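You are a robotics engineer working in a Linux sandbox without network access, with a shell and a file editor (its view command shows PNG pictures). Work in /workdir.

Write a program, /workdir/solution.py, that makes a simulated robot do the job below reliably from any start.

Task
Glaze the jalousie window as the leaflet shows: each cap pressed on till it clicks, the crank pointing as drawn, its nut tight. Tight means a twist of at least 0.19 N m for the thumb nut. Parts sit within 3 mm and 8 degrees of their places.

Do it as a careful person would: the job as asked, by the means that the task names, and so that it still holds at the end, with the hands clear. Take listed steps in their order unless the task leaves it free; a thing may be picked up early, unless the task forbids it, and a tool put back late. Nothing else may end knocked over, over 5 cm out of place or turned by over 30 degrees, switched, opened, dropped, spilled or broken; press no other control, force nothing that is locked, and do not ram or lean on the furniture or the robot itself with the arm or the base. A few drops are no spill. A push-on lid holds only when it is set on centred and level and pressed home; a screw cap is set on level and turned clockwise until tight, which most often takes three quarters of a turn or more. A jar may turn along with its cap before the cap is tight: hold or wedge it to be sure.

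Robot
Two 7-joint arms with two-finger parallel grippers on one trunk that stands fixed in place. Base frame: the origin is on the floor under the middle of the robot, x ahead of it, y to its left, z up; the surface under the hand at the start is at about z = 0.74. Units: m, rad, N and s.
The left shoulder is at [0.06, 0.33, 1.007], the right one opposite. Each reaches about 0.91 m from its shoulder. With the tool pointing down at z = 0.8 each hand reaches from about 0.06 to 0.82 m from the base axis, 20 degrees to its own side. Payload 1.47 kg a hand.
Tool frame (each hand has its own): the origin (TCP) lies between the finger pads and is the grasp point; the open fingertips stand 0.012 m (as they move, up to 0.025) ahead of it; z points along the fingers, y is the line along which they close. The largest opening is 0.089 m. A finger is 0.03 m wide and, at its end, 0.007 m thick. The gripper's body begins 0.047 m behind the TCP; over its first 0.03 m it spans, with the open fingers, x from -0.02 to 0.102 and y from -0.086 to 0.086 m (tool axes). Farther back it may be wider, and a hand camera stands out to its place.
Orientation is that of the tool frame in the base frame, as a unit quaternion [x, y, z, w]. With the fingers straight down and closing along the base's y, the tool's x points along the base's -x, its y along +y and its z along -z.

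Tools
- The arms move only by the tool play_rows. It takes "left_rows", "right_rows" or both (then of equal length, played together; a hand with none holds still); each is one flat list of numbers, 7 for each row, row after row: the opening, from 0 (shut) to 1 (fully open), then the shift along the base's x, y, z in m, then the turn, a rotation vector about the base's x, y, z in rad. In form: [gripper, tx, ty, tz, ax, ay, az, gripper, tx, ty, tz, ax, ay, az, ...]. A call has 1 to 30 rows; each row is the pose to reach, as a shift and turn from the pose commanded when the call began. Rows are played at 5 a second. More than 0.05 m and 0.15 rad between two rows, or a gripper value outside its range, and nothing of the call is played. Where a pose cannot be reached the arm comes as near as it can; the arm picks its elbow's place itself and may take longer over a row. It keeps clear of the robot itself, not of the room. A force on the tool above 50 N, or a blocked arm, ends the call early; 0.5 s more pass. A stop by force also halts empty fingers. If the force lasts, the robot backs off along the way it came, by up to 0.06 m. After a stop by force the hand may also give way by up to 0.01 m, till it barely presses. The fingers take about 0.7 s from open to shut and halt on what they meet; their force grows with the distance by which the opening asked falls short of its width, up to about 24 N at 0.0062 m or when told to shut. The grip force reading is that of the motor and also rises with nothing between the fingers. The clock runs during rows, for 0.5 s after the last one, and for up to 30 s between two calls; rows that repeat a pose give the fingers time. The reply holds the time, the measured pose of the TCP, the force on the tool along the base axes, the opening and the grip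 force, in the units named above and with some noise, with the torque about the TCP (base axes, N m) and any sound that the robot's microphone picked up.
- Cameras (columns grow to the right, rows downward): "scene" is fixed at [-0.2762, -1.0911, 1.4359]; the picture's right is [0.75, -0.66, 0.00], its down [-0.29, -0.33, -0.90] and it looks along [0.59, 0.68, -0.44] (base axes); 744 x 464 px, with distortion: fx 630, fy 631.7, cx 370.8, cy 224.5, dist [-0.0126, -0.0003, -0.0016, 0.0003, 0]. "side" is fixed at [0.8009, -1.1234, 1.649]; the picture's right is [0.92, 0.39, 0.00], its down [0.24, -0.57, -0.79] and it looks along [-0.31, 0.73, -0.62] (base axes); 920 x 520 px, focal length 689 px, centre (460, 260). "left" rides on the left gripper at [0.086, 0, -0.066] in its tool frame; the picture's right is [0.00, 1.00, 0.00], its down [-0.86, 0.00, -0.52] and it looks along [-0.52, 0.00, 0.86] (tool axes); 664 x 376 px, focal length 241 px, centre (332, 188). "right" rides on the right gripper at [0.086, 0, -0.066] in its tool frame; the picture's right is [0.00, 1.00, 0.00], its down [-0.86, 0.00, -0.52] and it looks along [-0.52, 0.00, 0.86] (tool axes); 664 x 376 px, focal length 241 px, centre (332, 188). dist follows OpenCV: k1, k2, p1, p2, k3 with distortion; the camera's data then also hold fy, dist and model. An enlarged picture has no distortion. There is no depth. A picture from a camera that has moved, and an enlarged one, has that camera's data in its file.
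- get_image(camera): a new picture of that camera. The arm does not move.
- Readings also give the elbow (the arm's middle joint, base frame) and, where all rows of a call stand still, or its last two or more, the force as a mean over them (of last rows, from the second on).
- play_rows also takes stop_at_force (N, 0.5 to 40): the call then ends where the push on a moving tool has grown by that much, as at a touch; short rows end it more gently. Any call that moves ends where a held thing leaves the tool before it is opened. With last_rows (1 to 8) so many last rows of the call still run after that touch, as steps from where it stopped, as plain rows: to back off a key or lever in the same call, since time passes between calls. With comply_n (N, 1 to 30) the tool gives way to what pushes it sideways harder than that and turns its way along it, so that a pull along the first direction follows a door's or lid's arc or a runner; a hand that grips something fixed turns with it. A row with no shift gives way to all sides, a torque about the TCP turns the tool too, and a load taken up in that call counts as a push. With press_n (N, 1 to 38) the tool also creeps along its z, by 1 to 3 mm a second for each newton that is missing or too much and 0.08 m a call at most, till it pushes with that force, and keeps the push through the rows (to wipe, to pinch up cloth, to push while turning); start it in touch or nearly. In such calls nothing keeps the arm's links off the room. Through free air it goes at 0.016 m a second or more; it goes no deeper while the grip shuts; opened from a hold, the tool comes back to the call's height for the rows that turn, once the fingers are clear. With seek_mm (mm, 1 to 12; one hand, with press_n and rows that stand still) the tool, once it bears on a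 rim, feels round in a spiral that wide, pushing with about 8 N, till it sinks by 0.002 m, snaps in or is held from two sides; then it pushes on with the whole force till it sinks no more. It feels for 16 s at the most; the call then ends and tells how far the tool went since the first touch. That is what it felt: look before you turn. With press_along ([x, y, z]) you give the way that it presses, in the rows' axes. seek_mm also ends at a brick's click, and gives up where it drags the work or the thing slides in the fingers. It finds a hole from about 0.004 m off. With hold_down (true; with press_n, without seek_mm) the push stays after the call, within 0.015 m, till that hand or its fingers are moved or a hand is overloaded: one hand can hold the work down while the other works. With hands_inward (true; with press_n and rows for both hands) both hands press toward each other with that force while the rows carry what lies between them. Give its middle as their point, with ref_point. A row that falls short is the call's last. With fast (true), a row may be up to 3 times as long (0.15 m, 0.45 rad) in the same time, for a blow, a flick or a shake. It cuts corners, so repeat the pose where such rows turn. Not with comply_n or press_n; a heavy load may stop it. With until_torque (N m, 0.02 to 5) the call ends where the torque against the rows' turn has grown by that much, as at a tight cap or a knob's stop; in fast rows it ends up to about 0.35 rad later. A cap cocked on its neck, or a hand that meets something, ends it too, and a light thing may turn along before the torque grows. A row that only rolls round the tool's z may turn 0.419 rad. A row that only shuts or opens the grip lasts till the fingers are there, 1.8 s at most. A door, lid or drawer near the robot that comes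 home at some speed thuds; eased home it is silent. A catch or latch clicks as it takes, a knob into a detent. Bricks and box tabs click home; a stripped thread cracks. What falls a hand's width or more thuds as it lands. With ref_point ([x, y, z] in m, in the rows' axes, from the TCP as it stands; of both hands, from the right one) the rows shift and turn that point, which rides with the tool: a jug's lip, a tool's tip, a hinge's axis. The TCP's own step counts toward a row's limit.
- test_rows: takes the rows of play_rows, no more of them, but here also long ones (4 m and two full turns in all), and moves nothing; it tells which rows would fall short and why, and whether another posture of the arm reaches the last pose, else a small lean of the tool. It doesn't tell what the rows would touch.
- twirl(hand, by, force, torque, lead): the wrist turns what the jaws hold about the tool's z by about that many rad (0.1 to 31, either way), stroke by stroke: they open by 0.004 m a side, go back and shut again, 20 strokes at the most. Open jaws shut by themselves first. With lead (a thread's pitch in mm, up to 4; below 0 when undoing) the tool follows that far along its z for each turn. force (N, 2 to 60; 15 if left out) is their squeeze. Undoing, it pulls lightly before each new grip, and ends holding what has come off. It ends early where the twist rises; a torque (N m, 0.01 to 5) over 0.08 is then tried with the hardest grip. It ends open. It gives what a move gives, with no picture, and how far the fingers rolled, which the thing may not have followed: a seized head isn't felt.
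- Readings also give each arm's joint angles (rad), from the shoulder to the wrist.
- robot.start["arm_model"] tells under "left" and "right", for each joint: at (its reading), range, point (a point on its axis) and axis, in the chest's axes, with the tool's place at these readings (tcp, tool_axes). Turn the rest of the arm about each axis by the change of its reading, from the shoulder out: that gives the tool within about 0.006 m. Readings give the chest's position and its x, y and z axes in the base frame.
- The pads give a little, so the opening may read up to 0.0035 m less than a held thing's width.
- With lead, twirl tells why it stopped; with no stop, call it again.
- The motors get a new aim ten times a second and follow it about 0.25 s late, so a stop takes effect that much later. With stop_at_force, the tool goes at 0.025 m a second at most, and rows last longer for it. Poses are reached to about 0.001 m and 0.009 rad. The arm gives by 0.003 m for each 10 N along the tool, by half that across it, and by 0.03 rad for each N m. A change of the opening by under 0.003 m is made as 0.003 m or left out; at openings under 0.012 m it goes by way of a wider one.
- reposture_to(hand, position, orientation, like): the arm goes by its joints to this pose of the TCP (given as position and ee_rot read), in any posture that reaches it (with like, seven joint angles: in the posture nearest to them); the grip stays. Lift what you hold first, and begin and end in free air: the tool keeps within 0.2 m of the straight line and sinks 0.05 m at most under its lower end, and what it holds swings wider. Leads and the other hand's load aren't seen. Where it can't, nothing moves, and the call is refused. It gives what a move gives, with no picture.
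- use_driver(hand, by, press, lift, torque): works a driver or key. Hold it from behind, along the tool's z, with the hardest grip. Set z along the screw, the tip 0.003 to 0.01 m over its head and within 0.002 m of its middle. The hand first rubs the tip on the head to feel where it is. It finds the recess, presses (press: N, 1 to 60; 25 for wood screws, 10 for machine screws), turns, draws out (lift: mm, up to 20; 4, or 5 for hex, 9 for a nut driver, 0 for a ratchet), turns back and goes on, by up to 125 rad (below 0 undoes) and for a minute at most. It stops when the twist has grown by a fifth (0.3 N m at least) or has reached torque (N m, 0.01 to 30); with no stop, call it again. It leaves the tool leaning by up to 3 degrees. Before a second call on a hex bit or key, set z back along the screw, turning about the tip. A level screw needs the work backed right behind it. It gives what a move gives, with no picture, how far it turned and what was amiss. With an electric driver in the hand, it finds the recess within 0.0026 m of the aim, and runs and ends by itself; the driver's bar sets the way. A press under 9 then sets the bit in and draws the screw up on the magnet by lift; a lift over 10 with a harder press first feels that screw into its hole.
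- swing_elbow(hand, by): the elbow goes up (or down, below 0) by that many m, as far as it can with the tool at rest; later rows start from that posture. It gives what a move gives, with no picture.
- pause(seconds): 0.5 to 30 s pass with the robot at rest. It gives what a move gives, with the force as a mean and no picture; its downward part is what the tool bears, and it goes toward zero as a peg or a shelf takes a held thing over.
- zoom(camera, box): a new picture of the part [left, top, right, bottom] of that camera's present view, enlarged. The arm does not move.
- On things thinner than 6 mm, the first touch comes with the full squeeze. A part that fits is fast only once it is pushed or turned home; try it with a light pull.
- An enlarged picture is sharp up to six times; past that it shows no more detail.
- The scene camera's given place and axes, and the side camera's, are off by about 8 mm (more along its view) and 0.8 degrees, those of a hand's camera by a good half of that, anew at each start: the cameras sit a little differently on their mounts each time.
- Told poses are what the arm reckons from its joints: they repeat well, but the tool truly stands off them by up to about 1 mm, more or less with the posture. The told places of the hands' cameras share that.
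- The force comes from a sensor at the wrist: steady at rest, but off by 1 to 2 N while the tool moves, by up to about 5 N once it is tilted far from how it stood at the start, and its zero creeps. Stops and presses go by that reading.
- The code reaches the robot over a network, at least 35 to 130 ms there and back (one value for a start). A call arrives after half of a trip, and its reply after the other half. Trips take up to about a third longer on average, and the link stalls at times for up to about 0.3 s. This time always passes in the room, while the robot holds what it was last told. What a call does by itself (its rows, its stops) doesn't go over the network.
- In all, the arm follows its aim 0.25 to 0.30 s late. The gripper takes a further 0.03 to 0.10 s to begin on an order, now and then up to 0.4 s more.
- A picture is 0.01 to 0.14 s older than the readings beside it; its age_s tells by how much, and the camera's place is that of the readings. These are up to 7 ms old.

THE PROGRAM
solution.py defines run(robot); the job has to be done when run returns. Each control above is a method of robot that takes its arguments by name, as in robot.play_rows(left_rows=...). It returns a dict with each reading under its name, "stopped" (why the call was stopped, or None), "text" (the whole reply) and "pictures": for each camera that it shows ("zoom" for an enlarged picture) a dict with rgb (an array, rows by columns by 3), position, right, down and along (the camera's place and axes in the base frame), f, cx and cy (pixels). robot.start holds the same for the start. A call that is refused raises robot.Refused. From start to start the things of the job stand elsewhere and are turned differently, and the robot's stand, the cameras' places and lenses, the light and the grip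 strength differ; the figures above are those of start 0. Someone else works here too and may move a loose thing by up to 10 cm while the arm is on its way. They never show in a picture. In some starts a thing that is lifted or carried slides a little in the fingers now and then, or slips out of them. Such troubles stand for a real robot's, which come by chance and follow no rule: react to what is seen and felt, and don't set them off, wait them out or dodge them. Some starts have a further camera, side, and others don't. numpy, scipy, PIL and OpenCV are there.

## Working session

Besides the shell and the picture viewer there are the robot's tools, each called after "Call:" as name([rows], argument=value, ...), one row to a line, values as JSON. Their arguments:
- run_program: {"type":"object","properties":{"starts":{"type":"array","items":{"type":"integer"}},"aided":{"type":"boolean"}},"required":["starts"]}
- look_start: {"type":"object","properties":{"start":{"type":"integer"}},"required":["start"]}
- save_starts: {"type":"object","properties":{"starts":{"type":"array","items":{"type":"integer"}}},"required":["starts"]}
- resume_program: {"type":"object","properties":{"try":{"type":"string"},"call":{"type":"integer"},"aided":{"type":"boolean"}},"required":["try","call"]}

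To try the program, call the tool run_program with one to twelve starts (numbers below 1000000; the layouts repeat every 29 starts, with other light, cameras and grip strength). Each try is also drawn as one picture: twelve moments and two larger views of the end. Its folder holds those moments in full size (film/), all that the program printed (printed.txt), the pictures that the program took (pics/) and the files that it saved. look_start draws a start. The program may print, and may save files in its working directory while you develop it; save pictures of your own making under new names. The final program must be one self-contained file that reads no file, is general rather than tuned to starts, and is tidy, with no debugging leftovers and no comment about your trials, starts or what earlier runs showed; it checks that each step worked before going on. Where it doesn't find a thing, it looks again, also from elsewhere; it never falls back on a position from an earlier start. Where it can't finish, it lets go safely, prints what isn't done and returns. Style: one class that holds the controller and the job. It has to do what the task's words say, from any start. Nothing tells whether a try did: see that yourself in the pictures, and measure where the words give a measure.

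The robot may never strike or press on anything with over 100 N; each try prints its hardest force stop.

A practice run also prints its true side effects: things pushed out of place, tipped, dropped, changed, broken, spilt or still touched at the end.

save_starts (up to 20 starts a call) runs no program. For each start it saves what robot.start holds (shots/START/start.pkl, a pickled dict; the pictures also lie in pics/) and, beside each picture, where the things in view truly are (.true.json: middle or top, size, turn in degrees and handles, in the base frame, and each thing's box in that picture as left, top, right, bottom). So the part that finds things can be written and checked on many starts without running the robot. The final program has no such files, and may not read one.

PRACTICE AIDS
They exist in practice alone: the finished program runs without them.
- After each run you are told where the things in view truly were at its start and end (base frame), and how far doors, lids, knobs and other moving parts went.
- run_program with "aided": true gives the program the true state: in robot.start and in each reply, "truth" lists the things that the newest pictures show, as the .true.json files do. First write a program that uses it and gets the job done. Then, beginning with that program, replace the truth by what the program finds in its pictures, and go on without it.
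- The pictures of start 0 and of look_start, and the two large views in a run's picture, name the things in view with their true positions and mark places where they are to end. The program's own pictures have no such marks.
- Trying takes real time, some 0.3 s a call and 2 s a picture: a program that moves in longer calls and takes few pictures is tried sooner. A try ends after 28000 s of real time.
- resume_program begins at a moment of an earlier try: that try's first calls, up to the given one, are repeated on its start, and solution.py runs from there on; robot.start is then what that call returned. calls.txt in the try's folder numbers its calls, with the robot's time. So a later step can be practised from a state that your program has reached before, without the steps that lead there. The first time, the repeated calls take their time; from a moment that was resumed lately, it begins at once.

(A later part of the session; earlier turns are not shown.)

```bash
cd /workdir; sed -n 1,330p src/f_job.py
```

```text
    # ------------------------------------------------------------ planning

    def seat_room(self, hand, held, width, seats, relief):
        """Of these places for a held part, the one that leaves the hand most room, and that room."""
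        tools = [seat @ inverse(held) for seat in seats]
        rooms = [hand_room(relief, tool, width + 0.008) if self.reaches(hand, tool) else 0 for tool in tools]
        return seats[int(np.argmax(rooms))], max(rooms)

    def shuns(self, tool):
        """Whether the hand has had trouble at about this pose."""
        return any(distance(tool, other) < 0.008 and abs(tool - other).max() < 0.25 for other in self.shunned)

    def plan_grasp(self, hand, part, relief, suits=lambda g: True, limit=np.inf):
        """The best grasp, cheaper than limit, that the hand reaches, has room for, and that suits what follows."""
        best = None
        if np.linalg.norm(part.place[:3, 3] - self.shoulder[hand]) > 0.97:
            return None
        for g in grasps(part.kind, part.lie):
            if g.cost >= limit:
                break
            tool = part.place @ g.tool
            if not (self.reaches(hand, tool) and suits(g)) or self.shuns(tool):
                continue
            for gap, penalty in ((0.007, 0), (0.004, 1), (0.0025, 3)):
                cost = g.cost + penalty + 0.1 * abs(self.wrist_roll(hand, tool)) + (np.inf, 9, 3, 0.7, 0)[
                    hand_room(relief, tool, g.across + 2 * gap)]
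                if cost < limit:
                    best, limit = Record(hand=hand, part=part, grasp=g, opening=g.across + 2 * gap, cost=cost), cost
        return best

    def suiting(self, hand, kind, seats, relief):
        """A test of whether a grasp lets the hand put the part on one of the seats."""
        known = {}

        def suits(g):
            if kind == "nut" and (g.pitch or g.slide):
                return False
            if g.pitch > 45 * DEG or abs(g.slide) > 0.005 or g.floor > 0.005 or abs(g.skew) > 15 * DEG:
                return False
            key = g.held.round(4).tobytes()
            if key not in known:
                known[key] = self.seat_room(hand, g.held, g.width, seats, relief)[1] >= 2
            return known[key]
        return suits

    def plan_direct(self, parts, seats):
        """The best way to take one of the parts so that it can go straight to one of the seats, or None."""
        best = None
        for part in parts:
            relief = self.relief(part)
            for hand in ("right", "left"):
                best = self.plan_grasp(hand, part, relief, self.suiting(hand, part.kind, seats, relief),
                                       6 if best is None else best.cost - 0.3) or best
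        return best

    def plan_any(self, parts):
        plans = [self.plan_grasp(hand, part, self.relief(part)) for part in parts for hand in SIDE]
        return min(filter(None, plans), key=lambda p: p.cost + 4 * (p.hand == "left"), default=None)

    def drags(self, part, relief):
        """The ways in which the fingertips can slide a part over the table, toward the open first."""
        points = apply(part.place, SHAPES[part.kind].points)
        open_table = cv2.distanceTransform((relief[0] <= 1000 * self.table).astype(np.uint8), cv2.DIST_L2, 5)

        def clearance(way):
            return min(0.03, open_table[tuple(relief_cells(points + way).T)].min() / 1000)

        def fits(hand, g, way, least):
            tools = [shift(*k * way) @ part.place @ g.tool for k in np.linspace(1, 0, 1 + int(np.linalg.norm(way) / 0.012))]
            tips_it = part.place[:3, :3] @ g.off @ unit(way) > 0.001
            return not tips_it and self.reaches(hand, tools[0]) and all(hand_room(relief, p, g.opening) >= least for p in tools)

        holds = list(islice(((hand, g) for g, hand in product(fingertip_holds(part.kind, part.lie), ("right", "left"))
                             if not self.shuns(part.place @ g.tool) and fits(hand, g, 0 * UP, 1)), 100))
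        ways = [length * turn(z=k * 22.5 * DEG)[0] for length, k in product((0.015, 0.03, 0.055), range(16))]
        for way in sorted(ways, key=lambda way: 0.1 * way[1] + 0.03 * np.linalg.norm(way) - clearance(way)):
            if all(clearance(k * way) > min(clearance(0 * UP), 0.004) for k in (0.25, 0.5, 0.75, 1)):
                yield from islice((Record(hand=hand, part=part, grasp=g, opening=g.opening, way=way)
                                   for least, (hand, g) in product((3, 2, 1), holds) if fits(hand, g, way, least)), 1)

    def plan_drag(self, part, limit):
        """The way to slide a part after which it is gripped best, at a cost under limit; or None."""
        relief, best = self.relief(part), None
        for drag in islice(self.drags(part, relief), 20):
            if best is None and limit == np.inf:
                best = drag
            there = Record(kind=part.kind, place=shift(*drag.way) @ part.place, lie=part.lie)
            for hand in ("right", "left"):
                plan = self.plan_grasp(hand, there, relief, limit=limit - 1)
                if plan is not None:
                    best, limit = drag, plan.cost
        return best

    def free_places(self, hand, relief):
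        """Places on the open table where the hand can set its part down, the roomiest and nearest first."""
        part = self.load[hand]
        half = 0.029 * (part.kind == "crank")
        spots = [(x, y) for x, y in product(np.arange(half - 0.135, 0.2, 0.02), np.arange(-0.54, 0.55, 0.02)) if abs(y) > 0.25]
        for margin in (0.036, 0.022):
            patch = grid([half + margin, margin, 0], 9) + 0.002 * UP
            for x, y in sorted(spots, key=lambda s: np.hypot(s[0] + 0.04, s[1] + 0.2)):
                for yaw in np.array([0, 180, 30, -150, -30, 150, 60, -120, 90, -90, -60, 120]) * DEG:
                    middle = self.frame @ flat(x, y, 0, yaw)
                    place = middle @ shift(-half)
                    if room(relief, apply(middle, patch)) and self.seat_room(hand, part.held, part.width, [place], relief)[1] >= 3:
                        yield place

    def free_place(self, hand, seats=None):
        """A free place for the hand's part, if possible one where it can be righted or taken for the seats; or None."""
        relief, kind, g = self.relief(), self.load[hand].kind, self.load[hand].grasp
        if seats is not None:
            wishes = {h: {"limit": 3 - RIGHTING_GAIN} if g.lie else {"limit": 3.5, "suits": self.suiting(h, kind, seats, relief)}
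                      for h in SIDE}
            for place in islice(self.free_places(hand, relief), 300):
                there = Record(kind=kind, place=place @ g.rest, lie=g.lie)
                if any(self.plan_grasp(h, there, relief, **wishes[h]) for h in SIDE):
                    return place
        return next(self.free_places(hand, relief), None)

    # ------------------------------------------------------------ taking and setting down

    def forget(self, part):
        for parts in (self.loose, self.racked, self.fitted):
            parts[:] = [p for p in parts if p is not part]

    def come_down(self, plan):
        """Checks that the part still lies there and brings the fingers down to it; returns the part's place."""
        hand, part, g = plan.hand, plan.part, plan.grasp
        self.make_way(OTHER[hand])
        self.grip[hand] = plan.opening / WIDEST
        screens, relief, tool = self.solids(part), self.relief(part), part.place @ g.tool
        points = apply(part.place, SHAPES[part.kind].points)
        points = points[points[:, 2] > self.table + 0.01]
        hovers = [p for p in (raised(tool, h) for h in (0.035, 0.06, 0.09, 0.12, 0.16)) if hand_room(relief, p, plan.opening) >= 3]
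        clear = [p for p in hovers if blocked(points, (p @ CAMERA_MOUNT)[:3, 3],
                                              screens + moved(p, finger_solids(plan.opening, 0.003))).mean() < 0.2]
        self.travel(hand, clear[0] if clear else self.overhead(hand, points.mean(0), 0.28))
        view = self.look_at(hand, part.kind, part.place)
        found = fit_lying(view, part.kind, part.place, screens)
        tool = found.place @ g.tool
        unmoved = found.merit > 0.15 and distance(found.place, part.place) < 0.005
        still_free = found.merit > 0.26 and hand_room(relief, tool, plan.opening) >= 2
        if not (unmoved or still_free) or share_in_sight(view, part.kind, found) < 0.3:
            raise Trouble(f"a {part.kind} is no longer where it lay")
        if not clear:
            self.travel(hand, raised(tool, 0.16))
        self.settle(hand, raised(tool, 0.035 if hand_room(relief, tool, plan.opening) >= 3 else self.tool(hand)[2, 3] - tool[2, 3]))
        if self.feel(hand, tool, 5) and self.tool(hand)[2, 3] > tool[2, 3] + 0.003:
            self.shunned.append(tool)
            raise Trouble(f"the fingers touched something on the way down to a {part.kind}")
        return found.place

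    def take(self, plan, ready=False):
        """Grips a part that lies on the table and lifts it off; ready tells that the grasp suits the part's seat."""
        hand, part, g = plan.hand, plan.part, plan.grasp
        tool = self.come_down(plan) @ g.tool
        held = inverse(self.tool(hand)) @ tool @ g.held
        self.set_grip(hand, 0)
        width = self.opening(hand)
        if not g.width - 0.005 < width < g.across + 0.004:
            self.set_grip(hand, plan.opening)
            self.shunned.append(tool)
            raise Trouble(f"the fingers did not shut on the {part.kind}")
        held[1, 3] = g.held[1, 3]
        square = width < g.width + 0.0013
        self.forget(part)
        self.dragged = 0
        self.load[hand] = Record(kind=part.kind, held=held, width=g.width if square else width, origin=self.tool(hand),
                                 grasp=g, ready=ready and square, troubles=0)
        self.move(hand, raised(self.tool(hand), 0.03))

    def drag(self, plan):
        """Slides a part over the table, with the fingertips pressed on its top."""
        hand, place = plan.hand, self.come_down(plan)
        start = self.tool(hand)
        self.play(hand, [shift(*part * plan.way) @ start for part in np.clip(np.arange(-6, 16) / 14, 0, 1)],
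                  press_n=4, press_along=[0, 0, -1])
        self.forget(plan.part)
        self.last_seen.append(place[:3, 3] + plan.way)
        self.scan(hand, self.last_seen[-1], 0.33)

    def take_any(self, wanted):
        """Takes a wanted part in whatever way is best or, where that is hard, slides it toward the open."""
        parts = list(filter(wanted, self.loose))
        plan = self.plan_any(parts)
        cost = np.inf if plan is None else plan.cost
        drag = cost > 5 and self.dragged < 3 and next(filter(None, (self.plan_drag(part, cost) for part in parts)), None)
        self.dragged = self.dragged + 1 if drag else 0
        if drag:
            self.drag(drag)
        elif plan:
            self.take(plan)
        else:
            raise Trouble("no part that is needed is in sight and in reach")

    def check_load(self, hand, view):
        """Measures how the small part sits between the fingers."""
        part, tool = self.load[hand], self.tool(hand)
        place = tool @ part.held
        view.screens = moved(tool, finger_solids(part.width, -0.0008))
        pads = flat(*apply(tool, (0, 0, tip_of(part.width) - 0.006)), lean_and_spin(tool[:3, :3])[1])
        shape = SHAPES[part.kind]
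        shape = Record(**{**vars(shape), "crease": shape.crease & (part.kind != "cap")})
        sigmas = {"cap": [0.002, 0.0005, 0.002, 0.004, 0.04, 0.004], "crank": [0.002, 0.0005, 0.002, 0.015, 0.04, 0.06],
                  "nut": [0.002, 0.00005, 0.001, 0.005, 0.03, 0]}[part.kind]
        found = fit([view], shape, place, sigmas, (0.005, 0.002, 0.001, 0.0006),
                    tries=grid([0.004, 0, 0.004, 0, 0.15, 0.09 * (part.kind == "crank")], 7), pivot=pads)
        if found.merit < (0.08 if part.kind == "nut" else 0.15):
            raise Trouble(f"the {part.kind} does not sit in the fingers as it should")
        part.held = inverse(tool) @ found.place

    def height(self, hand, seat):
        """How far the held part is over its seat."""
        return (self.tool(hand) @ self.load[hand].held)[2, 3] - seat[2, 3]

    def lower(self, hand, seat, height, force, step=0.001):
        """Lowers the held part toward this height over its seat, till it bears; returns the height that it got to."""
        self.feel(hand, raised(seat, height) @ inverse(self.load[hand].held), force, step)
        return self.height(hand, seat)

    def let_go(self, hand, rise=0.035):
        """Opens the fingers a little and takes the hand up off what it held."""
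        self.load.pop(hand, None)
        self.set_grip(hand, max(0.02, self.opening(hand) + 0.011))
        self.move(hand, raised(self.tool(hand), rise))

    def put_back(self, hand):
        """Takes the held part back to where it came from."""
        origin, rise = self.load[hand].origin, 0.04 + 0.07 * self.carries_slat(hand)
        self.travel(hand, raised(origin, rise))
        self.feel(hand, origin, 4)
        self.last_seen.append(origin[:3, 3])
        self.let_go(hand, rise)

    def set_down(self, hand, seats=None):
        """Puts the small part in the hand on the open table, and looks from aside how it has come to lie."""
        part = self.load[hand]
        for _ in range(3):
            place = self.free_place(hand, seats)
            if place is None:
                break
            self.travel(hand, raised(place, 0.04) @ inverse(part.held))
            if self.lower(hand, place, -0.008, 2.5, 0.002) < 0.012:
                aside = unit(self.tool(hand)[:3, 0] * (1, 1, 0))
                self.last_seen.append(place[:3, 3])
                self.let_go(hand)
                self.scan(hand, place[:3, 3] - np.copysign(0.1, aside[0]) * aside, 0.33)
                return
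            self.obstacles.append(rod(*(self.tool(hand) @ part.held)[:2, 3], (self.table, self.table + 0.035), 0.04))
        self.put_back(hand)
        raise Trouble(f"there is no free place for the {part.kind}")

    def shut_in(self, part):
        """Whether the part lies in or behind the frame, where the slats would keep the hand from it."""
        x, y, _ = apply(inverse(self.frame), part.place[:3, 3])
        return x > -FRAME_HALF[0] and abs(y) < FRAME_HALF[1]

    def clear_frame(self):
        """Moves the small parts that the slats would shut in to the open table."""
        while self.load or any(map(self.shut_in, self.loose)):
            if self.load:
                self.set_down(*self.load)
            else:
                self.take_any(self.shut_in)

    def fitted_at(self, kind, place):
        return next((part for part in self.fitted if part.kind == kind and distance(part.place, place) < 0.01), None)

    # ------------------------------------------------------------ slats

    def take_slat(self, colour, seat):
        """Lifts a slat of this colour out of the holder with the left hand, gripped so that it can go on to seat."""
        slat = next(s for s in self.racked if s.colour == colour)
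        for pitch in np.arange(20, 46, 5) * DEG:
            g = grasp(0, 0, pitch, 0, SLAT_HEIGHT - 0.041, 0.006)
            if all(self.stretch("left", raised(p, 0.14) @ g.tool) < ARM_STRETCH - 0.005 for p in (slat.place, seat)):
                break
        self.grip["left"] = 0.021 / WIDEST
        self.travel("left", raised(slat.place, 0.11) @ g.tool)
        view = self.look("left")
        found = fit([view], SLAT_TOP, slat.place, [0, 0.004, 0.001, 0, 0, 0.02], (0.006, 0.003, 0.0015),
                    tries=grid([0, 0.005, 0, 0, 0, 0.02], 9), pivot=slat.place @ shift(z=SLAT_HEIGHT))
        if found.merit < 0.12 or slat_colour(view, found.place) != colour:
            raise Trouble(f"the {colour} slat is no longer where it stood")
        place = flat(*found.place[:2, 3], slat.place[2, 3], yaw_of(found.place))
        self.settle("left", raised(place, 0.05) @ g.tool)
        if self.feel("left", place @ g.tool, 5):
            raise Trouble("the fingers touched something on the way down to a slat")
        self.set_grip("left", 0)
        if not 0.002 < self.opening("left") < 0.009:
            self.set_grip("left", 0.021)
            raise Trouble("the fingers did not shut on the slat")
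        self.forget(slat)
        self.load["left"] = Record(kind="slat", held=g.held, width=0.006, origin=self.tool("left"), offset=slat.offset,
                                   troubles=0)
        self.move("left", raised(self.tool("left"), 0.05), step=0.015)

    def slat_from_side(self, place, slides=(0,), sags=(0,)):
        """Where the right camera, from the side, sees a slat that is off place by about one of the slides and sags.

        The result is relative to the frame; None if no slat shows there.
        """
        view = self.look("right", apply(place, list(product((-0.135, 0.135), (0,), (-0.04, 0.11)))))
        view.screens += moved(self.tool("left"), [*finger_solids(self.opening("left"), 0.003), *HAND_BODY])
        frame = self.sight_frame([view], place)
        place = frame @ inverse(self.frame) @ place
        found = max((fit([view], SHAPES["slat"], guess, [0.006, 0.001, 0.008, 0.005, 0.08, 0.005], (0.016, 0.005, 0.002),
                         moved(frame, FRAME_BULK), grid([0.008, 0, 0.008, 0, 0.1, 0], 9), guess @ shift(z=0.08))
                     for guess in (place @ shift(slide, 0, -sag) for slide, sag in product(slides, sags))),
                    key=lambda f: f.merit - 3 * distance(f.place, place))
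        return inverse(frame) @ found.place if found.merit > 0.14 else None

    def locate_slat(self, frame, slides=(0,)):
        """Measures how the slat hangs in the fingers; frame is where the left hand finds the frame."""
        slat = self.load["left"]
        seen = self.slat_from_side(self.frame @ inverse(frame) @ self.tool("left") @ slat.held, slides, 0.012 * np.arange(-1, 4))
        if seen is None:
            raise Trouble("the slat does not sit in the fingers as it should")
        known = inverse(frame) @ self.tool("left") @ slat.held
        known[:3, :3] = known[:3, :3] @ turn(y=rotation_between(known, seen)[1])
        known[(0, 2), 3] = seen[(0, 2), 3]
        slat.held = inverse(self.tool("left")) @ frame @ known

    def feel_in(self, slot):
        """Lines the slat up over its slot by both cameras, and lowers it down the clips' channels till it stands."""
        slat, over, mouth = self.load["left"], shift(0, SLOTS[slot], CLIP_TOP), CLIP_TOP - SLAT_SEAT
        self.travel("left", self.frame @ raised(over, 0.045) @ inverse(slat.held))
        frame = self.sight_frame([self.look("left")], self.frame @ over)
        for height in (0.014, 0.006):
```

```bash
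cd /workdir; sed -n 331,640p src/f_job.py
```

```text
            self.locate_slat(frame, 0.014 * np.arange(-2, 3))
            if self.feel("left", frame @ raised(over, height) @ inverse(slat.held), 6, 0.005):
                raise Trouble("the slat has met the clips before it was lined up")
        self.settle("left", frame @ raised(over, 0.006) @ inverse(slat.held))
        seat = frame @ shift(0, SLOTS[slot], SLAT_SEAT)
        if self.lower("left", seat, mouth - 0.012, 5, 0.002) > mouth - 0.009:
            raise Trouble("the slat does not go into the clips")
        self.lower("left", seat, 0.008, 10, 0.005)
        for force in (5, 10, 15):
            self.lower("left", seat, -0.006, force, 0.0015)
            self.locate_slat(frame)
            if self.height("left", seat) < 0.004:
                return
        raise Trouble("the slat does not go down its slot")

    def fit_slat(self, slot):
        """Takes a slat to its slot and puts it in, with the right camera watching from the side."""
        seat = self.frame @ shift(0, SLOTS[slot], SLAT_SEAT)
        axes = turn(x=40 * DEG) @ upright(0, CAMERA_SLANT)
        if not self.carries_slat("left"):
            self.clear_frame()
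        if self.tool("left")[1, 3] < seat[1, 3] - 0.01:
            self.make_way("left")
        self.grip["right"] = 1.0
        self.travel("right", self.frame @ pose((0, SLOTS[slot] - 0.33, 0.33) - axes @ CAMERA_MOUNT[:3, 3], axes))
        if not self.fitted_at("slat", seat):
            if not self.load:
                self.take_slat(SLAT_COLOURS[slot], seat)
            offset = self.load["left"].offset
            try:
                self.feel_in(slot)
            except Slip as slip:
                print(f"{slip}; it may have dropped into its slot")
            self.fitted.append(Record(kind="slat", place=seat, offset=offset))
            self.let_go("left", 0.09)
        seen = self.slat_from_side(seat)
        if seen is None or distance(self.frame @ seen, seat) > 0.005:
            self.forget(self.fitted_at("slat", seat))
            raise Trouble("the slat does not stand in its slot")

    # ------------------------------------------------------------ caps, crank and nut

    def fetch(self, kind, seats):
        """Takes a part so that it can go on one of the seats; returns the hand.

        A part that cannot be taken that way where and how it lies is first set down anew.
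        """
        for _ in range(12):
            if not self.load:
                plan = self.plan_direct([part for part in self.loose if part.kind == kind and not part.lie], seats)
                if plan is None:
                    self.take_any(lambda part: part.kind == kind)
                else:
                    self.take(plan, ready=True)
            for hand, part in list(self.load.items()):
                if part.ready:
                    return hand
                self.set_down(hand, seats)
        raise Trouble(f"the {kind} cannot be gripped the right way")

    def aim(self, hand, seats, shape, mount, top):
        """Holds the part beside the shape that stands at mount, top high, and measures both; returns its seat."""
        part, relief = self.load[hand], self.relief()
        seat = self.seat_room(hand, part.held, part.width, seats, relief)[0]
        over = raised(seat, self.table + top + 0.012 - seat[2, 3]) @ inverse(part.held)
        points = apply(mount, shape.points)
        tip = np.array([*seat[:2, 3], self.table + top])

        def hidden(tool):
            screens = moved(tool @ part.held, SHAPES[part.kind].solids) + moved(tool, finger_solids(part.width))
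            return (blocked(points[points[:, 2] > tip[2] - 0.02], (tool @ CAMERA_MOUNT)[:3, 3], screens).mean().round(1)
                    + (hand_room(relief, tool, part.width) < 3))

        self.travel(hand, min((shift(*x * unit(over[:2, 0]) + y * over[:2, 1]) @ over
                               for x, y in ((-0.026, 0), (-0.015, 0.024), (-0.015, -0.024), (0, 0))), key=hidden))
        frame = self.sight_frame([self.look(hand)], pose(tip))
        corners = apply(self.tool(hand) @ part.held, SHAPES[part.kind].points)
        view = self.look(hand, np.vstack([*(corners + offset for offset in grid([0.006] * 3, 2)), tip + grid([0.018, 0.018, 0], 2)]))
        self.check_load(hand, view)
        correction = frame @ inverse(self.frame)
        screens = [s for p in self.fitted for s in moved(correction @ p.place, SHAPES[p.kind].solids)]
        screens += moved(self.tool(hand) @ part.held, SHAPES[part.kind].solids)
        found = fit([view], shape, correction @ mount, [0.001, 0.001, 0.0003, 0.002, 0.002, 0.002], (0.003, 0.001, 0.0006),
                    screens, grid([0.0015, 0.0015, 0, 0, 0, 0], 5), pose(tip))
        return (found.place @ inverse(mount) if found.merit > 0.15 else correction) @ seat

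    def put_on(self, hand, seat, rim, force, near):
        """Puts the held part on over a rim that high above its seat, and lets go; returns it as a fitted part.

        Where it bears, it is pressed with force and felt round till it clicks or, unless it is a cap, is near its seat.
        """
        part, clicks = self.load[hand], self.clicks
        try:
            self.settle(hand, raised(seat, rim + 0.004) @ inverse(part.held))
            height = self.lower(hand, seat, -0.004, 3)
            for _ in range(3):
                if self.clicks > clicks or height < near and part.kind != "cap":
                    break
                self.play(hand, [self.tool(hand)] * 8, press_n=force, seek_mm=3, press_along=[0, 0, -1])
                height = self.height(hand, seat)
            if self.clicks == clicks and height > near:
                raise Trouble(f"the {part.kind} does not go on")
            seat = flat(*(self.tool(hand) @ part.held)[:2, 3], seat[2, 3], yaw_of(seat))
        except Slip as slip:
            print(f"{slip}; it may have dropped into place")
        self.fitted.append(Record(kind=part.kind, place=seat, hand=hand, tool=seat @ inverse(part.held), clicks_before=clicks))
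        self.let_go(hand)
        return self.fitted[-1]

    def confirm(self, part):
        """Looks whether a part is on the window where it was left; returns its place."""
        hand, over = part.hand, raised(part.tool, 0.04)
        self.grip[hand] = 0.036 / WIDEST
        if distance(self.tool(hand), over) > 0.012:
            self.make_way(OTHER[hand])
            self.travel(hand, over)
        elif self.opening(hand) < 0.028:
            self.move(hand, over)
        view = self.look_at(hand, part.kind, part.place)
        screens = [s for p in self.fitted if p is not part and p.kind != "slat" for s in moved(p.place, SHAPES[p.kind].solids)]
        swing = 0.12 * (part.kind == "crank")
        found = fit([view], SHAPES[part.kind], part.place, [0.002, 0.002, 0.004, 0.05, 0.08, 0.08 * (part.kind != "nut")],
                    (0.005, 0.002, 0.001), screens, grid([0.002, 0.002, 0.006, 0, swing, swing], 5))
        if found.merit < (0.12 if part.kind == "crank" else 0.2):
            self.forget(part)
            raise Trouble(f"the {part.kind} is not where it was put")
        return found.place

    def press_home(self, cap):
        """Presses a cap down with the tips of the shut fingers, till it clicks or bears a hard push at its seat."""
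        hand, relief = cap.hand, self.relief(cap)
        top = apply(cap.place, (0, 0, CAP_HEIGHT))
        for pitch, heading in product(np.arange(0, 41, 10) * DEG, np.array([0, 45, -45, 90, -90]) * DEG):
            axes = upright(heading, pitch)
            tool = pose(top - axes @ (-0.013 * (pitch > 0), 0, tip_of(0)), axes)
            if self.reaches(hand, tool) and hand_room(relief, raised(tool, 0.002), 0) >= 2:
                self.grip[hand] = 0.0
                self.travel(hand, raised(tool, 0.015))
                self.feel(hand, raised(tool, -0.02), 24, 0.0012)
                depth = tool[2, 3] - self.tool(hand)[2, 3]
                self.move(hand, raised(tool, 0.03))
                if depth > 0.005:
                    self.forget(cap)
                if self.clicks > cap.clicks_before or -0.001 < depth < 0.005:
                    return
                break
        raise Trouble("the cap has not clicked")

    def fit_cap(self, side, slot):
        """Sets a cap on its clip and presses it till it clicks."""
        mount = self.frame @ shift(0, SLOTS[slot])
        place = mount @ shift(side * CLIP_X, 0, CAP_SEAT)
        cap = self.fitted_at("cap", place)
        if cap is None:
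            seats = [place, place @ flat(0, 0, 0, np.pi)]
            hand = self.fetch("cap", seats)
            cap = self.put_on(hand, self.aim(hand, seats, CLIPS[side], mount, CLIP_TOP), CLIP_TOP - CAP_SEAT, 16, 0.004)
        self.confirm(cap)
        if self.clicks == cap.clicks_before:
            self.press_home(cap)
            self.confirm(cap)

    def turn_crank(self, crank, seen, yaw):
        """Grips the crank on the spindle, where it was seen, and turns it to this yaw within its play."""
        hand, held = crank.hand, inverse(crank.tool) @ crank.place
        start, crank.place = (flat(*crank.place[:3, 3], angle) for angle in (yaw_of(seen), yaw))
        crank.tool = crank.place @ inverse(held)
        self.settle(hand, raised(start, 0.03) @ inverse(held))
        if not self.feel(hand, start @ inverse(held), 5):
            self.set_grip(hand, 0)
            self.feel(hand, crank.tool, 8, until_torque=0.2)
        self.let_go(hand)

    def fit_crank(self):
        """Sets the crank on the spindle's hexagon, pointing as drawn."""
        place = self.frame @ flat(*SPINDLE, CRANK_SEAT, CRANK_YAW)
        crank = self.fitted_at("crank", place)
        if crank is None:
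            hand = self.fetch("crank", [place])
            crank = self.put_on(hand, self.aim(hand, [place], STEM, self.frame, SPINDLE_TOP), SPINDLE_TOP - CRANK_SEAT, 10, 0.003)
        for allowed in (2.5 * DEG, 4 * DEG, 5 * DEG):
            seen = self.confirm(crank)
            if abs(wrap(yaw_of(seen) - yaw_of(place))) < allowed:
                return
            self.turn_crank(crank, seen, yaw_of(place))
        raise Trouble("the crank does not point as drawn")

    def roll(self, hand, angle, step=0.41, **options):
        """Turns the upright tool clockwise on the spot; returns why it stopped."""
        here, count = self.tool(hand), int(abs(angle) / step) + 1
        return self.play(hand, [pose(here[:3, 3], turn(z=-angle * part) @ here[:3, :3])
                                for part in np.arange(1, count + 1) / count], **options)

    def new_hold(self, hand, point, joint):
        """Opens the fingers round the nut, rolls back till the wrist is at this angle, and shuts them again."""
        self.set_grip(hand, 0.034)
        self.roll(hand, joint + SIDE[hand] * self.reading[hand + "_joint angles"][6])
        self.settle(hand, flat(*point, lean_and_spin(self.tool(hand)[:3, :3])[1]) @ pose(axes=FINGERS_DOWN))
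        self.set_grip(hand, 0)
        if abs(self.opening(hand) - 0.024) > 0.004:
            raise Trouble("the fingers did not shut on the nut")

    def twist_nut(self, hand, point, torque):
        """Takes a new hold and turns slowly; returns whether the twist has risen to torque."""
        self.new_hold(hand, point, 0)
        return "torque" in (self.roll(hand, 1.2, 0.045, until_torque=torque) or "")

    def run_nut_down(self, hand, point):
        """Turns the nut down, stroke by stroke, till it bears hard on the crank."""
        for _ in range(20):
            self.new_hold(hand, point, -2.2)
            if self.roll(hand, 4.4, until_torque=0.08) and self.twist_nut(hand, point, NUT_AIM):
                return
        raise Trouble("the nut turns without coming tight")

    def fit_nut(self):
        """Sets the nut on the spindle and turns it down till it is tight."""
        seats = [self.frame @ flat(*SPINDLE, NUT_SEAT, k * 30 * DEG) for k in range(12)]
        nut = self.fitted_at("nut", seats[0])
        if nut is None:
            hand = self.fetch("nut", seats)
            nut = self.put_on(hand, self.aim(hand, seats, STEM, self.frame, SPINDLE_TOP), SPINDLE_TOP - NUT_SEAT, 6, 0.008)
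        self.confirm(nut)
        hand, point = nut.hand, nut.place[:3, 3] + 0.029 * UP
        if self.feel(hand, pose(point, self.tool(hand)[:3, :3]), 5):
            raise Trouble("the fingers touched something on the way down to the nut")
        self.run_nut_down(hand, point)
        for _ in range(2):
            tight = self.twist_nut(hand, point, NUT_AIM)
        tight = tight or self.twist_nut(hand, point, NUT_TIGHT + 0.02)
        nut.tool = self.tool(hand)
        self.let_go(hand)
        if self.confirm(nut)[2, 3] > nut.place[2, 3] + 0.005 or not tight:
            raise Trouble("the nut is not tight")

    # ------------------------------------------------------------ the job

    def raise_hands(self):
        """Lifts both hands off the work, and takes an empty one out of the other's way."""
        for hand in SIDE:
            if hand not in self.load and not self.grip[hand]:
                self.set_grip(hand, self.opening(hand) + 0.012)
            height = self.travel_level(hand) - self.tool(hand)[2, 3]
            if height > 0.005:
                self.feel(hand, raised(self.tool(hand), height), 20, 0.01)
        for hand in sorted(set(SIDE) - set(self.load), key=lambda h: -SIDE[h] * self.tool(h)[1, 3]):
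            if SIDE[hand] * (self.tool(hand)[1, 3] - self.tool(OTHER[hand])[1, 3]) < 0.3:
                self.make_way(hand)

    def recover(self):
        """After trouble: gives up a hold that has failed too often, and forgets where the loose things lie."""
        self.troubles += 1
        self.raise_hands()
        for hand, part in list(self.load.items()):
            part.troubles += 1
            if part.kind == "slat" and part.troubles > 2:
                self.put_back(hand)
            elif part.kind != "slat" and part.troubles > 1:
                self.set_down(hand)
        if not self.load:
            self.last_seen = [part.place[:3, 3] for part in self.loose] + self.last_seen
            self.loose, self.racked, self.obstacles = [], [], []

    def take_stock(self):
        """Looks for whatever is not known."""
        if self.frame is None:
            self.find_window()
        if not self.load:
            if self.count("slat") < len(SLOTS):
                self.find_slats()
            self.survey()

    def clear_hands(self):
        """Puts back what is still held and takes both hands away from the window."""
        self.raise_hands()
        for hand in list(self.load):
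            self.put_back(hand)
        for hand in SIDE:
            self.make_way(hand)

    def attempt(self, task, step):
        """Does a step, anew after trouble; returns whether it is done."""
        for tried in range(8):
            try:
                if tried:
                    self.recover()
                self.take_stock()
                step()
                return True
            except (Trouble, self.robot.Refused) as trouble:
                print(f"{task}: {trouble}")
        return False

    def glaze(self):
        steps = [("clearing the frame", self.clear_frame)]
        steps += [(f"slat {slot + 1}", partial(self.fit_slat, slot)) for slot in range(len(SLOTS))]
        steps += [(f"{'far' if side > 0 else 'near'} cap {slot + 1}", partial(self.fit_cap, side, slot))
                  for side in CAP_SIDES for slot in range(len(SLOTS))]
        steps += [("the crank", self.fit_crank), ("the thumb nut", self.fit_nut)]
        while steps and self.attempt(*steps[0]):
            steps.pop(0)
        for _ in range(3):
            try:
                self.clear_hands()
                break
            except (Trouble, self.robot.Refused) as trouble:
                print(f"clearing the hands: {trouble}")
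        print("Not done: " + ", ".join(task for task, _ in steps) if steps else "The window is glazed.")
```

```bash
cd /workdir; cat src/b_parts.py src/d_plan.py; cat t54.py
```

```text
# ---------------------------------------------------------------- the hand

FINGERS_DOWN = np.diag([-1.0, 1.0, -1.0])
CAMERA_MOUNT = pose((0.0864, 0.0, -0.0662), Rotation.from_matrix(
    [[0, -0.8562, -0.5167], [1, 0, 0], [0, -0.5167, 0.8562]]).as_matrix())
CAMERA_SLANT = 31.1 * DEG
WIDEST = 0.0889
SIDE = {"left": 1, "right": -1}
OTHER = {"left": "right", "right": "left"}
UPPER_ARM, FOREARM, FOREARM_KINK, ARM_STRETCH = 0.2976, 0.3507, 12.6 * DEG, 0.640
PLAIN_POSTURE = [0.0, -0.4, 0.0, 2.25, 0.0, 0.95, 0.0]


def tip_of(opening):
    """How far the fingertips stand ahead of the TCP."""
    return 0.0115 + np.sqrt(0.055 ** 2 - (opening / 2 - 0.009) ** 2) - 0.042


def finger_solids(opening, grow=0.0):
    """Boxes round the fingers and their links, in the tool frame."""
    tip, face, solids = tip_of(opening), opening / 2, []
    swing = np.arcsin((face - 0.009) / 0.055)
    for s in (-1, 1):
        for half, inner, outer, back, front in ((0.016, 0.0, 0.007, 0.041, 0.0), (0.008, 0.007, 0.014, 0.041, 0.008),
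                                                (0.018, 0.003, 0.019, 0.054, 0.038)):
            solids.append(block((-half - grow, half + grow), (s * (face + inner - grow), s * (face + outer + grow)),
                                (tip - back - grow, tip - front + grow)))
        solids.append(loft(rectangle((-0.018 - grow, 0.018 + grow), (s * 0.012, s * 0.06), -0.076),
                           rectangle((-0.018 - grow, 0.018 + grow), (s * (face + 0.003 - grow), s * (face + 0.02 + grow)),
                                     tip - 0.046)))
        knuckle = [(0.035, -0.1), (0.035 + 0.058 * np.sin(swing + 0.47), -0.09 + 0.058 * np.cos(swing + 0.47)),
                   (0.035 + 0.063 * np.sin(swing + 0.08), -0.09 + 0.063 * np.cos(swing + 0.08)), (face + 0.014, tip - 0.04)]
        solids.append(loft(*[[(x, s * (y + grow), z + grow) for y, z in knuckle] for x in (-0.009 - grow, 0.009 + grow)]))
    return solids


HAND_BODY = [loft(rectangle((-0.023, 0.023), (-0.053, 0.053), -0.046), rectangle((-0.039, 0.039), (-0.053, 0.053), -0.145)),
             block((-0.058, -0.025), (-0.025, 0.025), (-0.125, -0.079)), block((0.068, 0.112), (-0.016, 0.016), (-0.105, -0.056)),
             block((0.03, 0.09), (-0.008, 0.008), (-0.13, -0.085)), block((-0.04, 0.04), (-0.054, 0.054), (-0.18, -0.145)),
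             loft(rectangle((-0.04, 0.04), (-0.04, 0.04), -0.18), rectangle((-0.1, 0.1), (-0.1, 0.1), -0.23)),
             block((-0.1, 0.1), (-0.1, 0.1), (-0.29, -0.23))]


def finger_model(opening):
    """The pads, plates and ribs of both fingers, on which the camera's mount is calibrated."""
    tip, solids = tip_of(opening), []
    for s, (half, back, front, radius, inner, outer) in product((-1, 1), (
            (0.0147, 0.0387, 0.0008, 0.0029, 0.00014, 0.00205), (0.01616, 0.03976, 0.0002, 0.003, 0.00205, 0.00704),
            (0.00803, 0.05, 0.0073, 0.0072, 0.00704, 0.01406))):
        corners = rectangle((radius - half, half - radius), (tip - back + radius, tip - front - radius), 0)
        ring = np.vstack([circle(x, z, 0, radius, 8, np.pi + k * np.pi / 2)[:3] for k, (x, z, _) in enumerate(corners)])
        solids.append(loft(*[ring[:, (0, 2, 1)] + (0, s * (opening / 2 + y), 0) for y in (inner, outer)]))
    return model(solids, 0.0015)


def link_solids(opening):
    """What hides the fingers' roots from the camera."""
    tip, wide = tip_of(opening), (-0.0185, 0.0185)
    return [block((-0.03, 0.03), (-0.1, 0.1), (-0.1, tip - 0.05)),
            *(loft(rectangle(wide, (s * 0.012, s * 0.028), -0.076),
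                   rectangle(wide, (s * (opening / 2 + 0.003), s * (opening / 2 + 0.019)), tip - 0.048)) for s in (-1, 1))]


def upright(heading, pitch=0.0):
    """Tool axes with the camera's side toward heading and the fingers pitched toward that side."""
    return turn(z=heading - np.pi) @ turn(y=pitch) @ FINGERS_DOWN


def lean_and_spin(axes):
    """Splits tool axes into a lean from the vertical (rotation vector) and a spin about the vertical."""
    swing = np.array([axes[1, 2], -axes[0, 2], 0.0])
    lean = unit(swing) * np.arctan2(np.linalg.norm(swing), -axes[2, 2])
    return lean, yaw_of(turn(*-lean) @ axes @ FINGERS_DOWN)


# ---------------------------------------------------------------- the parts

TABLE, TRAVEL_HEIGHT = 0.74, 0.185
WANTED = {"cap": 8, "crank": 1, "nut": 1}
VIEWPOINTS = ((0, -0.05), (0.04, -0.4), (0.17, -0.14), (-0.12, -0.2), (0, 0.12), (0, 0.03), (0.06, -0.15),
              (0.19, -0.3), (0, 0.3), (-0.13, 0.09), (0.15, 0.12))
FRAME_HALF = (0.132, 0.220)
SLOTS = 0.1653 - 0.0891 * np.arange(4)
CLIP_X, CLIP_TOP = 0.106, 0.1216
SPINDLE = np.array([-0.1051, -0.1801])
COLLAR_TOP, HEXAGON_TOP, SPINDLE_TOP = 0.0551, 0.063, 0.0808


def clip_solids(side, y):
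    """One U channel with its chamfered mouth."""
    lip, back, walls = CLIP_TOP - 0.004, (side * 0.111, side * 0.1141), (side * 0.098, side * 0.111)
    across = (y - 0.0065, y + 0.0065)
    solids = [block(back, across, (0.006, lip)),
              loft(rectangle(back, across, lip), rectangle((side * 0.1126, side * 0.1138), across, CLIP_TOP))]
    for s in (-1, 1):
        wall, rim = (y + s * 0.0035, y + s * 0.0065), (y + s * 0.005, y + s * 0.0063)
        solids += [block(walls, wall, (0.006, lip)), loft(rectangle(walls, wall, lip), rectangle(walls, rim, CLIP_TOP))]
    return solids


def bar_solids():
    solids = [block((-0.116, 0.116), (-0.220, -0.2003), (0, 0.0443)), block((-0.116, 0.116), (0.2055, 0.220), (0, 0.0443))]
    for s in (-1, 1):
        solids += [block((s * 0.116, s * 0.132), (-0.220, 0.220), (0, 0.0443)),
                   block((s * 0.1138, s * 0.1166), (-0.167, 0.180), (0.049, 0.058))]
    return solids


def spindle_solids():
    x, y = SPINDLE
    return [rod(x, y, (0.048, COLLAR_TOP), 0.012, 24), rod(x, y, (COLLAR_TOP, HEXAGON_TOP), 0.0052, 6),
            rod(x, y, (HEXAGON_TOP, SPINDLE_TOP - 0.0015), 0.003),
            loft(circle(x, y, SPINDLE_TOP - 0.0015, 0.003), circle(x, y, SPINDLE_TOP, 0.002))]


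def crank_model():
    arm = np.vstack([circle(0, 0, 0, 0.012, 24, 86 * DEG)[:13], circle(0.062, 0, 0, 0.008, 16, -86 * DEG)[:9]])
    knob = [rod(0.062, 0, (0.012, 0.0178), 0.0055), rod(0.062, 0, (0.018, 0.0325), 0.0074)]
    return model([loft(arm, arm + 0.012 * UP), *knob], 0.0018, [(circle(0, 0, 0.012, 0.0056, 6, np.pi / 6), UP)])


FRAME = model(bar_solids() + spindle_solids() + [s for side in (-1, 1) for y in SLOTS for s in clip_solids(side, y)],
              0.008, most=40)
FRAME_BULK = [*bar_solids(), *spindle_solids()[:3],
              block(SPINDLE[0] + np.array([-0.017, 0.017]), SPINDLE[1] + np.array([-0.017, 0.017]), (0, 0.048)),
              *(block((s * 0.098, s * 0.1141), (y - 0.0065, y + 0.0065), (0, CLIP_TOP)) for s in (-1, 1) for y in SLOTS),
              *(block((s * 0.132, s * 0.153), (y - 0.013, y + 0.013), (0, 0.006)) for s in (-1, 1) for y in (-0.087, 0.14))]
LEAFLET = [block((0.01 * k, 0.195), (-0.225, 0.225), (0, 0.019 * (k + 1))) for k in range(14)]
HOLDER = block((-0.095, 0.095), (-0.085, 0.085), (0, 0.04))
HOLDER_SLOTS = np.array([-0.06, -0.02, 0.02, 0.06])
SLAT_REST, SLAT_HEIGHT, CAP_HEIGHT = 0.008, 0.1, 0.0168

# Each part has its origin in the middle of its underside (the crank's under its hole) and x along its length.
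SHAPES = {"slat": model([block((-0.11, 0.11), (-0.003, 0.003), (0, SLAT_HEIGHT))], 0.001, most=30),
          "cap": model([loft(rectangle((-0.0115, 0.0115), (-0.01, 0.01), 0),
                             rectangle((-0.0111, 0.0111), (-0.00965, 0.00965), CAP_HEIGHT))], 0.0015),
          "crank": crank_model(),
          "nut": model([rod(0, 0, (0.005, 0.0132), 0.0124, 24), rod(0, 0, (0, 0.005), 0.0073, 24)], 0.0018,
                       [(circle(0, 0, 0.0138, 0.0034, 24), UP), (circle(0, 0, 0, 0.0036, 24), -UP)])}
UNDERSIDES = {"cap": model([], 0.0015, [(np.array(rectangle((-0.0087, 0.0087), (-0.0072, 0.0072), 0)), -UP)]),
              "nut": model([], 0.0015, [(circle(0, 0, 0, 0.007, 24), -UP)])}
SLAT_TOP = model([], 0.006, [(np.array(rectangle((-0.11, 0.11), (-0.003, 0.003), SLAT_HEIGHT)), UP)], most=36)
CLIPS = {side: model(clip_solids(side, 0), 0.001, most=16) for side in (-1, 1)}
STEM = model(spindle_solids(), 0.001)


def lie(kind, yaws, roll=0, slope=0, spin=0):
    """One way for a part to rest on the table (angles in degrees), and the yaws at which to look for it."""
    axes = turn(y=slope * DEG) @ turn(x=roll * DEG) @ turn(z=spin * DEG)
    lowest = (corners_of(SHAPES[kind].solids) @ axes.T)[:, 2].min()
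    return Record(place=pose((*-0.007 * axes[:2, 2], -lowest), axes), yaws=np.array(yaws) * DEG)


# The first lie of each part is upright; the others are those of a part that has fallen.
LIES = {"cap": [lie("cap", range(0, 180, 30)), lie("cap", range(0, 360, 30), 90), lie("cap", range(0, 360, 30), 90, spin=90),
                lie("cap", range(0, 180, 30), 180)],
        "crank": [lie("crank", [0]), lie("crank", [-18, -9, 0], -90, 3.7), lie("crank", [0, 9, 18], 90, 3.7),
                  lie("crank", [-9, 0], -150, -13.7), lie("crank", [0, 9], 150, -13.7), lie("crank", [-5, 5], 180, -16.5)],
        "nut": [lie("nut", [0]), lie("nut", range(0, 360, 20), 90), lie("nut", [0], 180)]}

# The leaflet: the slats' colours from the left, the far caps before the near ones, and where the crank points.
SLAT_COLOURS = ("green", "green", "frosted", "frosted")
CAP_SIDES = (1, -1)
CRANK_YAW = -30 * DEG
SLAT_SEAT, CAP_SEAT, CRANK_SEAT, NUT_SEAT = 0.014, 0.114, 0.0565, 0.0688
THREAD_PITCH, NUT_TIGHT, NUT_AIM = 0.001, 0.19, 0.26


# ---------------------------------------------------------------- room for the hand, and grasps

MARGINS = (0.0012, 0.0025, 0.005, 0.012)
RIGHTING_GAIN = 5


@lru_cache(maxsize=None)
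def hand_points(millimetres):
    """Points all over the hand at this opening, in the tool frame."""
    points = []
    for s in [*finger_solids(millimetres / 1000), *HAND_BODY]:
        front = max(s.top[:, 2].max(), s.bottom[:, 2].max())
        spacing = 0.004 if front > 0 else 0.006 if front > -0.04 else 0.011 if front > -0.17 else 0.02
        corners = np.array([s.bottom, s.top])[:, (0, 1, 3, 2)].reshape(2, 2, 2, 3)
        steps = [np.linspace(0, 1, 2 + int(np.linalg.norm(np.diff(corners, axis=a), axis=3).max() / spacing)) for a in range(3)]
        solid = np.einsum("ai,bj,ck,ijkd->abcd", *[np.c_[1 - t, t] for t in steps], corners)
        skin = np.ones(solid.shape[:3], bool)
        skin[1:-1, 1:-1, 1:-1] = False
        points.append(solid[skin])
    return np.vstack(points)


def relief_cells(points):
    return np.clip(np.round((points[:, :2] + (0.1, 1.0)) * 1000), 0, (1399, 1999)).astype(np.int32)


def make_relief(solids, table):
    """Height maps (millimetres) of the solids on the table, grown by each of the margins."""
    maps = np.full((len(MARGINS), 1400, 2000), int(1000 * table), np.int16)
    for corners in sorted((corners_of([s]) for s in solids), key=lambda c: c[:, 2].max()):
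        hull = cv2.convexHull(relief_cells(corners)[:, ::-1].copy())
        for heights, margin in zip(maps, MARGINS):
            top = int(1000 * (corners[:, 2].max() + margin))
            cv2.fillConvexPoly(heights, hull, top)
            cv2.polylines(heights, [hull], True, top, int(2000 * margin))
    return maps


def room(relief, points):
    """How many of the margins the points keep from all that is under them: 0 where they would touch."""
    rows, columns = relief_cells(points).T
    return int((relief[:, rows, columns] <= 1000 * points[:, 2]).all(1).sum())


def hand_room(relief, tool, opening):
    points = hand_points(round(1000 * opening))
    return room(relief, apply(tool, points[::29])) and room(relief, apply(tool, points))


def grasp(spot, heading, pitch, slide, floor, width, cost=0.0, skew=0.0, across=None):
    """Fingers round the spot that far along a part, their lowest corner at floor; skew turns the part as they shut."""
    axes = upright(0, pitch)
    tips = np.array([slide + 0.013 * pitch, 0, floor + 0.015 * abs(np.sin(pitch))])
    local = pose(tips - tip_of(width) * axes[:, 2], axes)
    return Record(tool=flat(spot, 0, 0, heading + skew) @ local, held=inverse(flat(spot, 0, 0, heading) @ local),
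                  pitch=pitch, slide=slide, floor=floor, skew=skew, width=width, across=across or width, cost=cost)


def leans(kind):
    """Pitches, slides and floors for the fingers, each with its cost; the high floor is for parts between slats."""
    slides, best = (0, -0.004, 0.004, -0.008, 0.008), 0 if kind == "nut" else 20 * DEG
    return ([(pitch, slide, 0.0035, 3 * abs(pitch - best) + (slide / 0.006) ** 2 + 2 * (pitch > 45 * DEG))
             for pitch, slide in product(np.arange(-20, 51, 10) * DEG, slides)]
            + [(pitch, slide, 0.0095, 5 + (slide / 0.006) ** 2) for pitch, slide in product((-3 * DEG, 0), slides)])


def upright_grasps(kind):
    for pitch, slide, floor, cost in leans(kind):
        if kind == "cap":
            for face, skew in product(range(4), np.array([0, -12, 12, -22, 22, -38, 38]) * DEG):
                width, other = (0.02, 0.023) if face % 2 == 0 else (0.023, 0.02)
                yield grasp(0, face * 90 * DEG, pitch, slide, floor, width, cost + 0.6 * (face % 2) + 10 * abs(skew),
                            skew, width * np.cos(skew) + other * abs(np.sin(skew)))
        elif kind == "nut":
            yield from (grasp(0, h * 15 * DEG, pitch, slide, floor, 0.025, cost) for h in range(24))
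        elif floor < 0.005:
            yield from (grasp(0.062, h * 30 * DEG, pitch, slide, 0.015, 0.015, cost + 4) for h in range(12))
            for x, heading, skew in product((0, 0.012, 0.024, 0.036), (0, np.pi), np.array([0, -10, 10]) * DEG):
                width = 0.024 - 0.13 * max(0, x - 0.012)
                if slide == 0:
                    yield grasp(x, heading, pitch, 0, 0.0025, width, cost + 60 * x + 5 * abs(skew), skew, width + 0.04 * abs(skew))


def fallen_grasps(kind, rest):
    """Grasps by which a fallen part is only moved."""
    size = np.ptp(apply(rest, corners_of(SHAPES[kind].solids)), axis=0)
    for (pitch, slide, floor, cost), face, skew in product(leans(kind), range(4), np.array([0, -15, 15, -35, 35]) * DEG):
        width, other = size[1::-1] if face % 2 == 0 else size[:2]
        if kind != "crank":
            yield grasp(0, face * 90 * DEG, pitch, slide, floor, width, cost + 3 + 5 * abs(skew),
                        skew, width * np.cos(skew) + other * abs(np.sin(skew)))
        elif face % 2 == 0 and not skew and not slide:
            width, across = (0.012, 0.012) if lean_of(rest) > 1 else (0.022, 0.026)
            yield grasp(0.012, face * 90 * DEG, pitch, 0, floor, width, cost + 3, across=across)


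def turning_grasps(kind, rest):
    """Grasps on a fallen part, each with an angle by which the hand can roll it about its length before letting go."""
    if kind == "crank" and lean_of(rest) < 1:
        for heading, pitch, angle in product((0, np.pi), np.array([0, 15, 30]) * DEG, (-42 * DEG, 42 * DEG)):
            yield grasp(0.012, heading, pitch, 0, 0.0025, 0.022, 1 + pitch, across=0.026), angle
        return
    handle = apply(rest, (0.062, 0, 0.027) if kind == "crank" else (0, 0, 0.009))
    handle[2] = max(handle[2], 0.007)
    width = 0.015 if kind == "crank" else np.ptp(apply(rest, SHAPES[kind].points)[:, 0])
    for sense, (pitch, last) in product((-1, 1), np.array([(55, -25), (48, -22), (-25, 55), (-14, 56)]) * DEG):
        g = grasp(0, sense * 90 * DEG, pitch, 0, 0, width, 1 + 0.5 * (pitch < 0) + 5 * (80 * DEG - abs(last - pitch)))
        from_corner = min(0.015, (handle[2] - 0.002 - 0.004 * np.cos(pitch)) / abs(np.sin(pitch)))
        g.tool[:3, 3] = handle - g.tool[:3, :3] @ (np.sign(pitch) * (from_corner - 0.015), 0, tip_of(width) - 0.004)
        if kind != "crank" or pitch > 0:
            yield g, sense * (last - pitch)


def righting_grasps(kind, rest):
    """The turning grasps that bring a fallen part toward upright, with the lie in which it then comes to rest."""
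    for g, angle in turning_grasps(kind, rest):
        rolled, quarter = pose(axes=turn(x=angle)), turn(x=np.sign(angle) * 90 * DEG) @ rest[:3, :3]
        if quarter[2, 2] > rest[2, 2] + 0.5:
            lowest = min(apply(rolled @ rest, SHAPES[kind].points)[:, 2].min(),
                         apply(rolled @ g.tool, hand_points(round(1000 * g.across) + 8))[:, 2].min() - 0.002)
            g.held, g.cost = inverse(raised(rolled @ g.tool, -lowest)), g.cost - RIGHTING_GAIN
            g.lie, g.rest = max(((index, flat(0, 0, 0, yaw) @ other.place) for (index, other), yaw
                                 in product(enumerate(LIES[kind]), (0, np.pi))),
                                key=lambda lie: (lie[1][:3, :3] * quarter).sum(0) @ (0.01, 0, 1))
            yield g


@lru_cache(maxsize=None)
def grasps(kind, index):
    """All ways to take a small part that has this lie, best first, each with the lie in which it sets the part down."""
    rest = LIES[kind][index].place
    found = [Record(**vars(g), lie=index, rest=rest) for g in (fallen_grasps(kind, rest) if index else upright_grasps(kind))]
    found += righting_grasps(kind, rest) if index else []
    for g in found:
        g.tool = inverse(rest) @ g.tool
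    return sorted(found, key=lambda g: g.cost)


@lru_cache(maxsize=None)
def fingertip_holds(kind, index):
    """The ways to set the shut fingertips, or the tip of one open finger, just over a part's top, best first."""
    rest, spot = LIES[kind][index].place, 0.01 * (kind == "crank") * (1 if index else 2.4)
    top = apply(rest, corners_of(SHAPES[kind].solids[:1]))[:, 2].max()
    stances = [*product([0], (0, -20, 20, 40), (0, -18, 18)), *product((0, -0.03, 0.03), (-6, 6), [0]), (-0.03, 0, 0), (0.03, 0, 0)]
    holds = []
    for (face, pitch, roll), along, across in product(stances, (0, -0.5, 0.5, -1, 1), (0, -0.005, 0.005)):
        axes, opening = turn(x=roll * DEG) @ upright(0, pitch * DEG), 2 * abs(face)
        ends = (face, face + np.sign(face) * 0.006) if face else (-0.006, 0.006)
        tips = np.array(rectangle((-0.0135, 0.0135), ends, tip_of(opening))) @ axes.T
        lowest = tips[tips[:, 2] < tips[:, 2].min() + 0.003].mean(0)
        off = np.array([0.005 * along, across, 0])
        local = pose(off * (3 if abs(pitch) < 10 else 1, 1, 1) + (top + 0.003) * UP - lowest, axes)
        holds += [Record(tool=inverse(rest) @ flat(spot, 0, 0, heading * DEG) @ local, opening=opening,
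                         off=rest[:3, :3].T @ turn(z=heading * DEG) @ off,
                         cost=(abs(pitch) + 3 * abs(roll)) * DEG + 100 * np.linalg.norm(off) + 10 * opening)
                  for heading in range(0, 360, 15)]
    return sorted(holds, key=lambda g: g.cost)
exec(open('lib.py').read())
for d in sorted(glob.glob('shots/*/start.pkl'),key=lambda d:int(d.split('/')[1])):
    S=pickle.load(open(d,'rb'));out=[]
    for h in SIDE:
        p=S['pictures'][h];told=pose(p['position'],np.c_[p['right'],p['down'],p['along']]);tool=pose(S[h+'_position'],Rotation.from_quat(S[h+'_ee_rot']).as_matrix())
        T=inverse(tool@CAMERA_MOUNT)@told;out.append(f"{(T[:3,3]*1e3).round(1)} {(Rotation.from_matrix(T[:3,:3]).as_rotvec()*1e3).round(1)} f{p['f']} {[k for k in p if k not in('rgb','position','right','down','along','f','cx','cy','age_s')]}")
    print(d.split('/')[1],*out)
```

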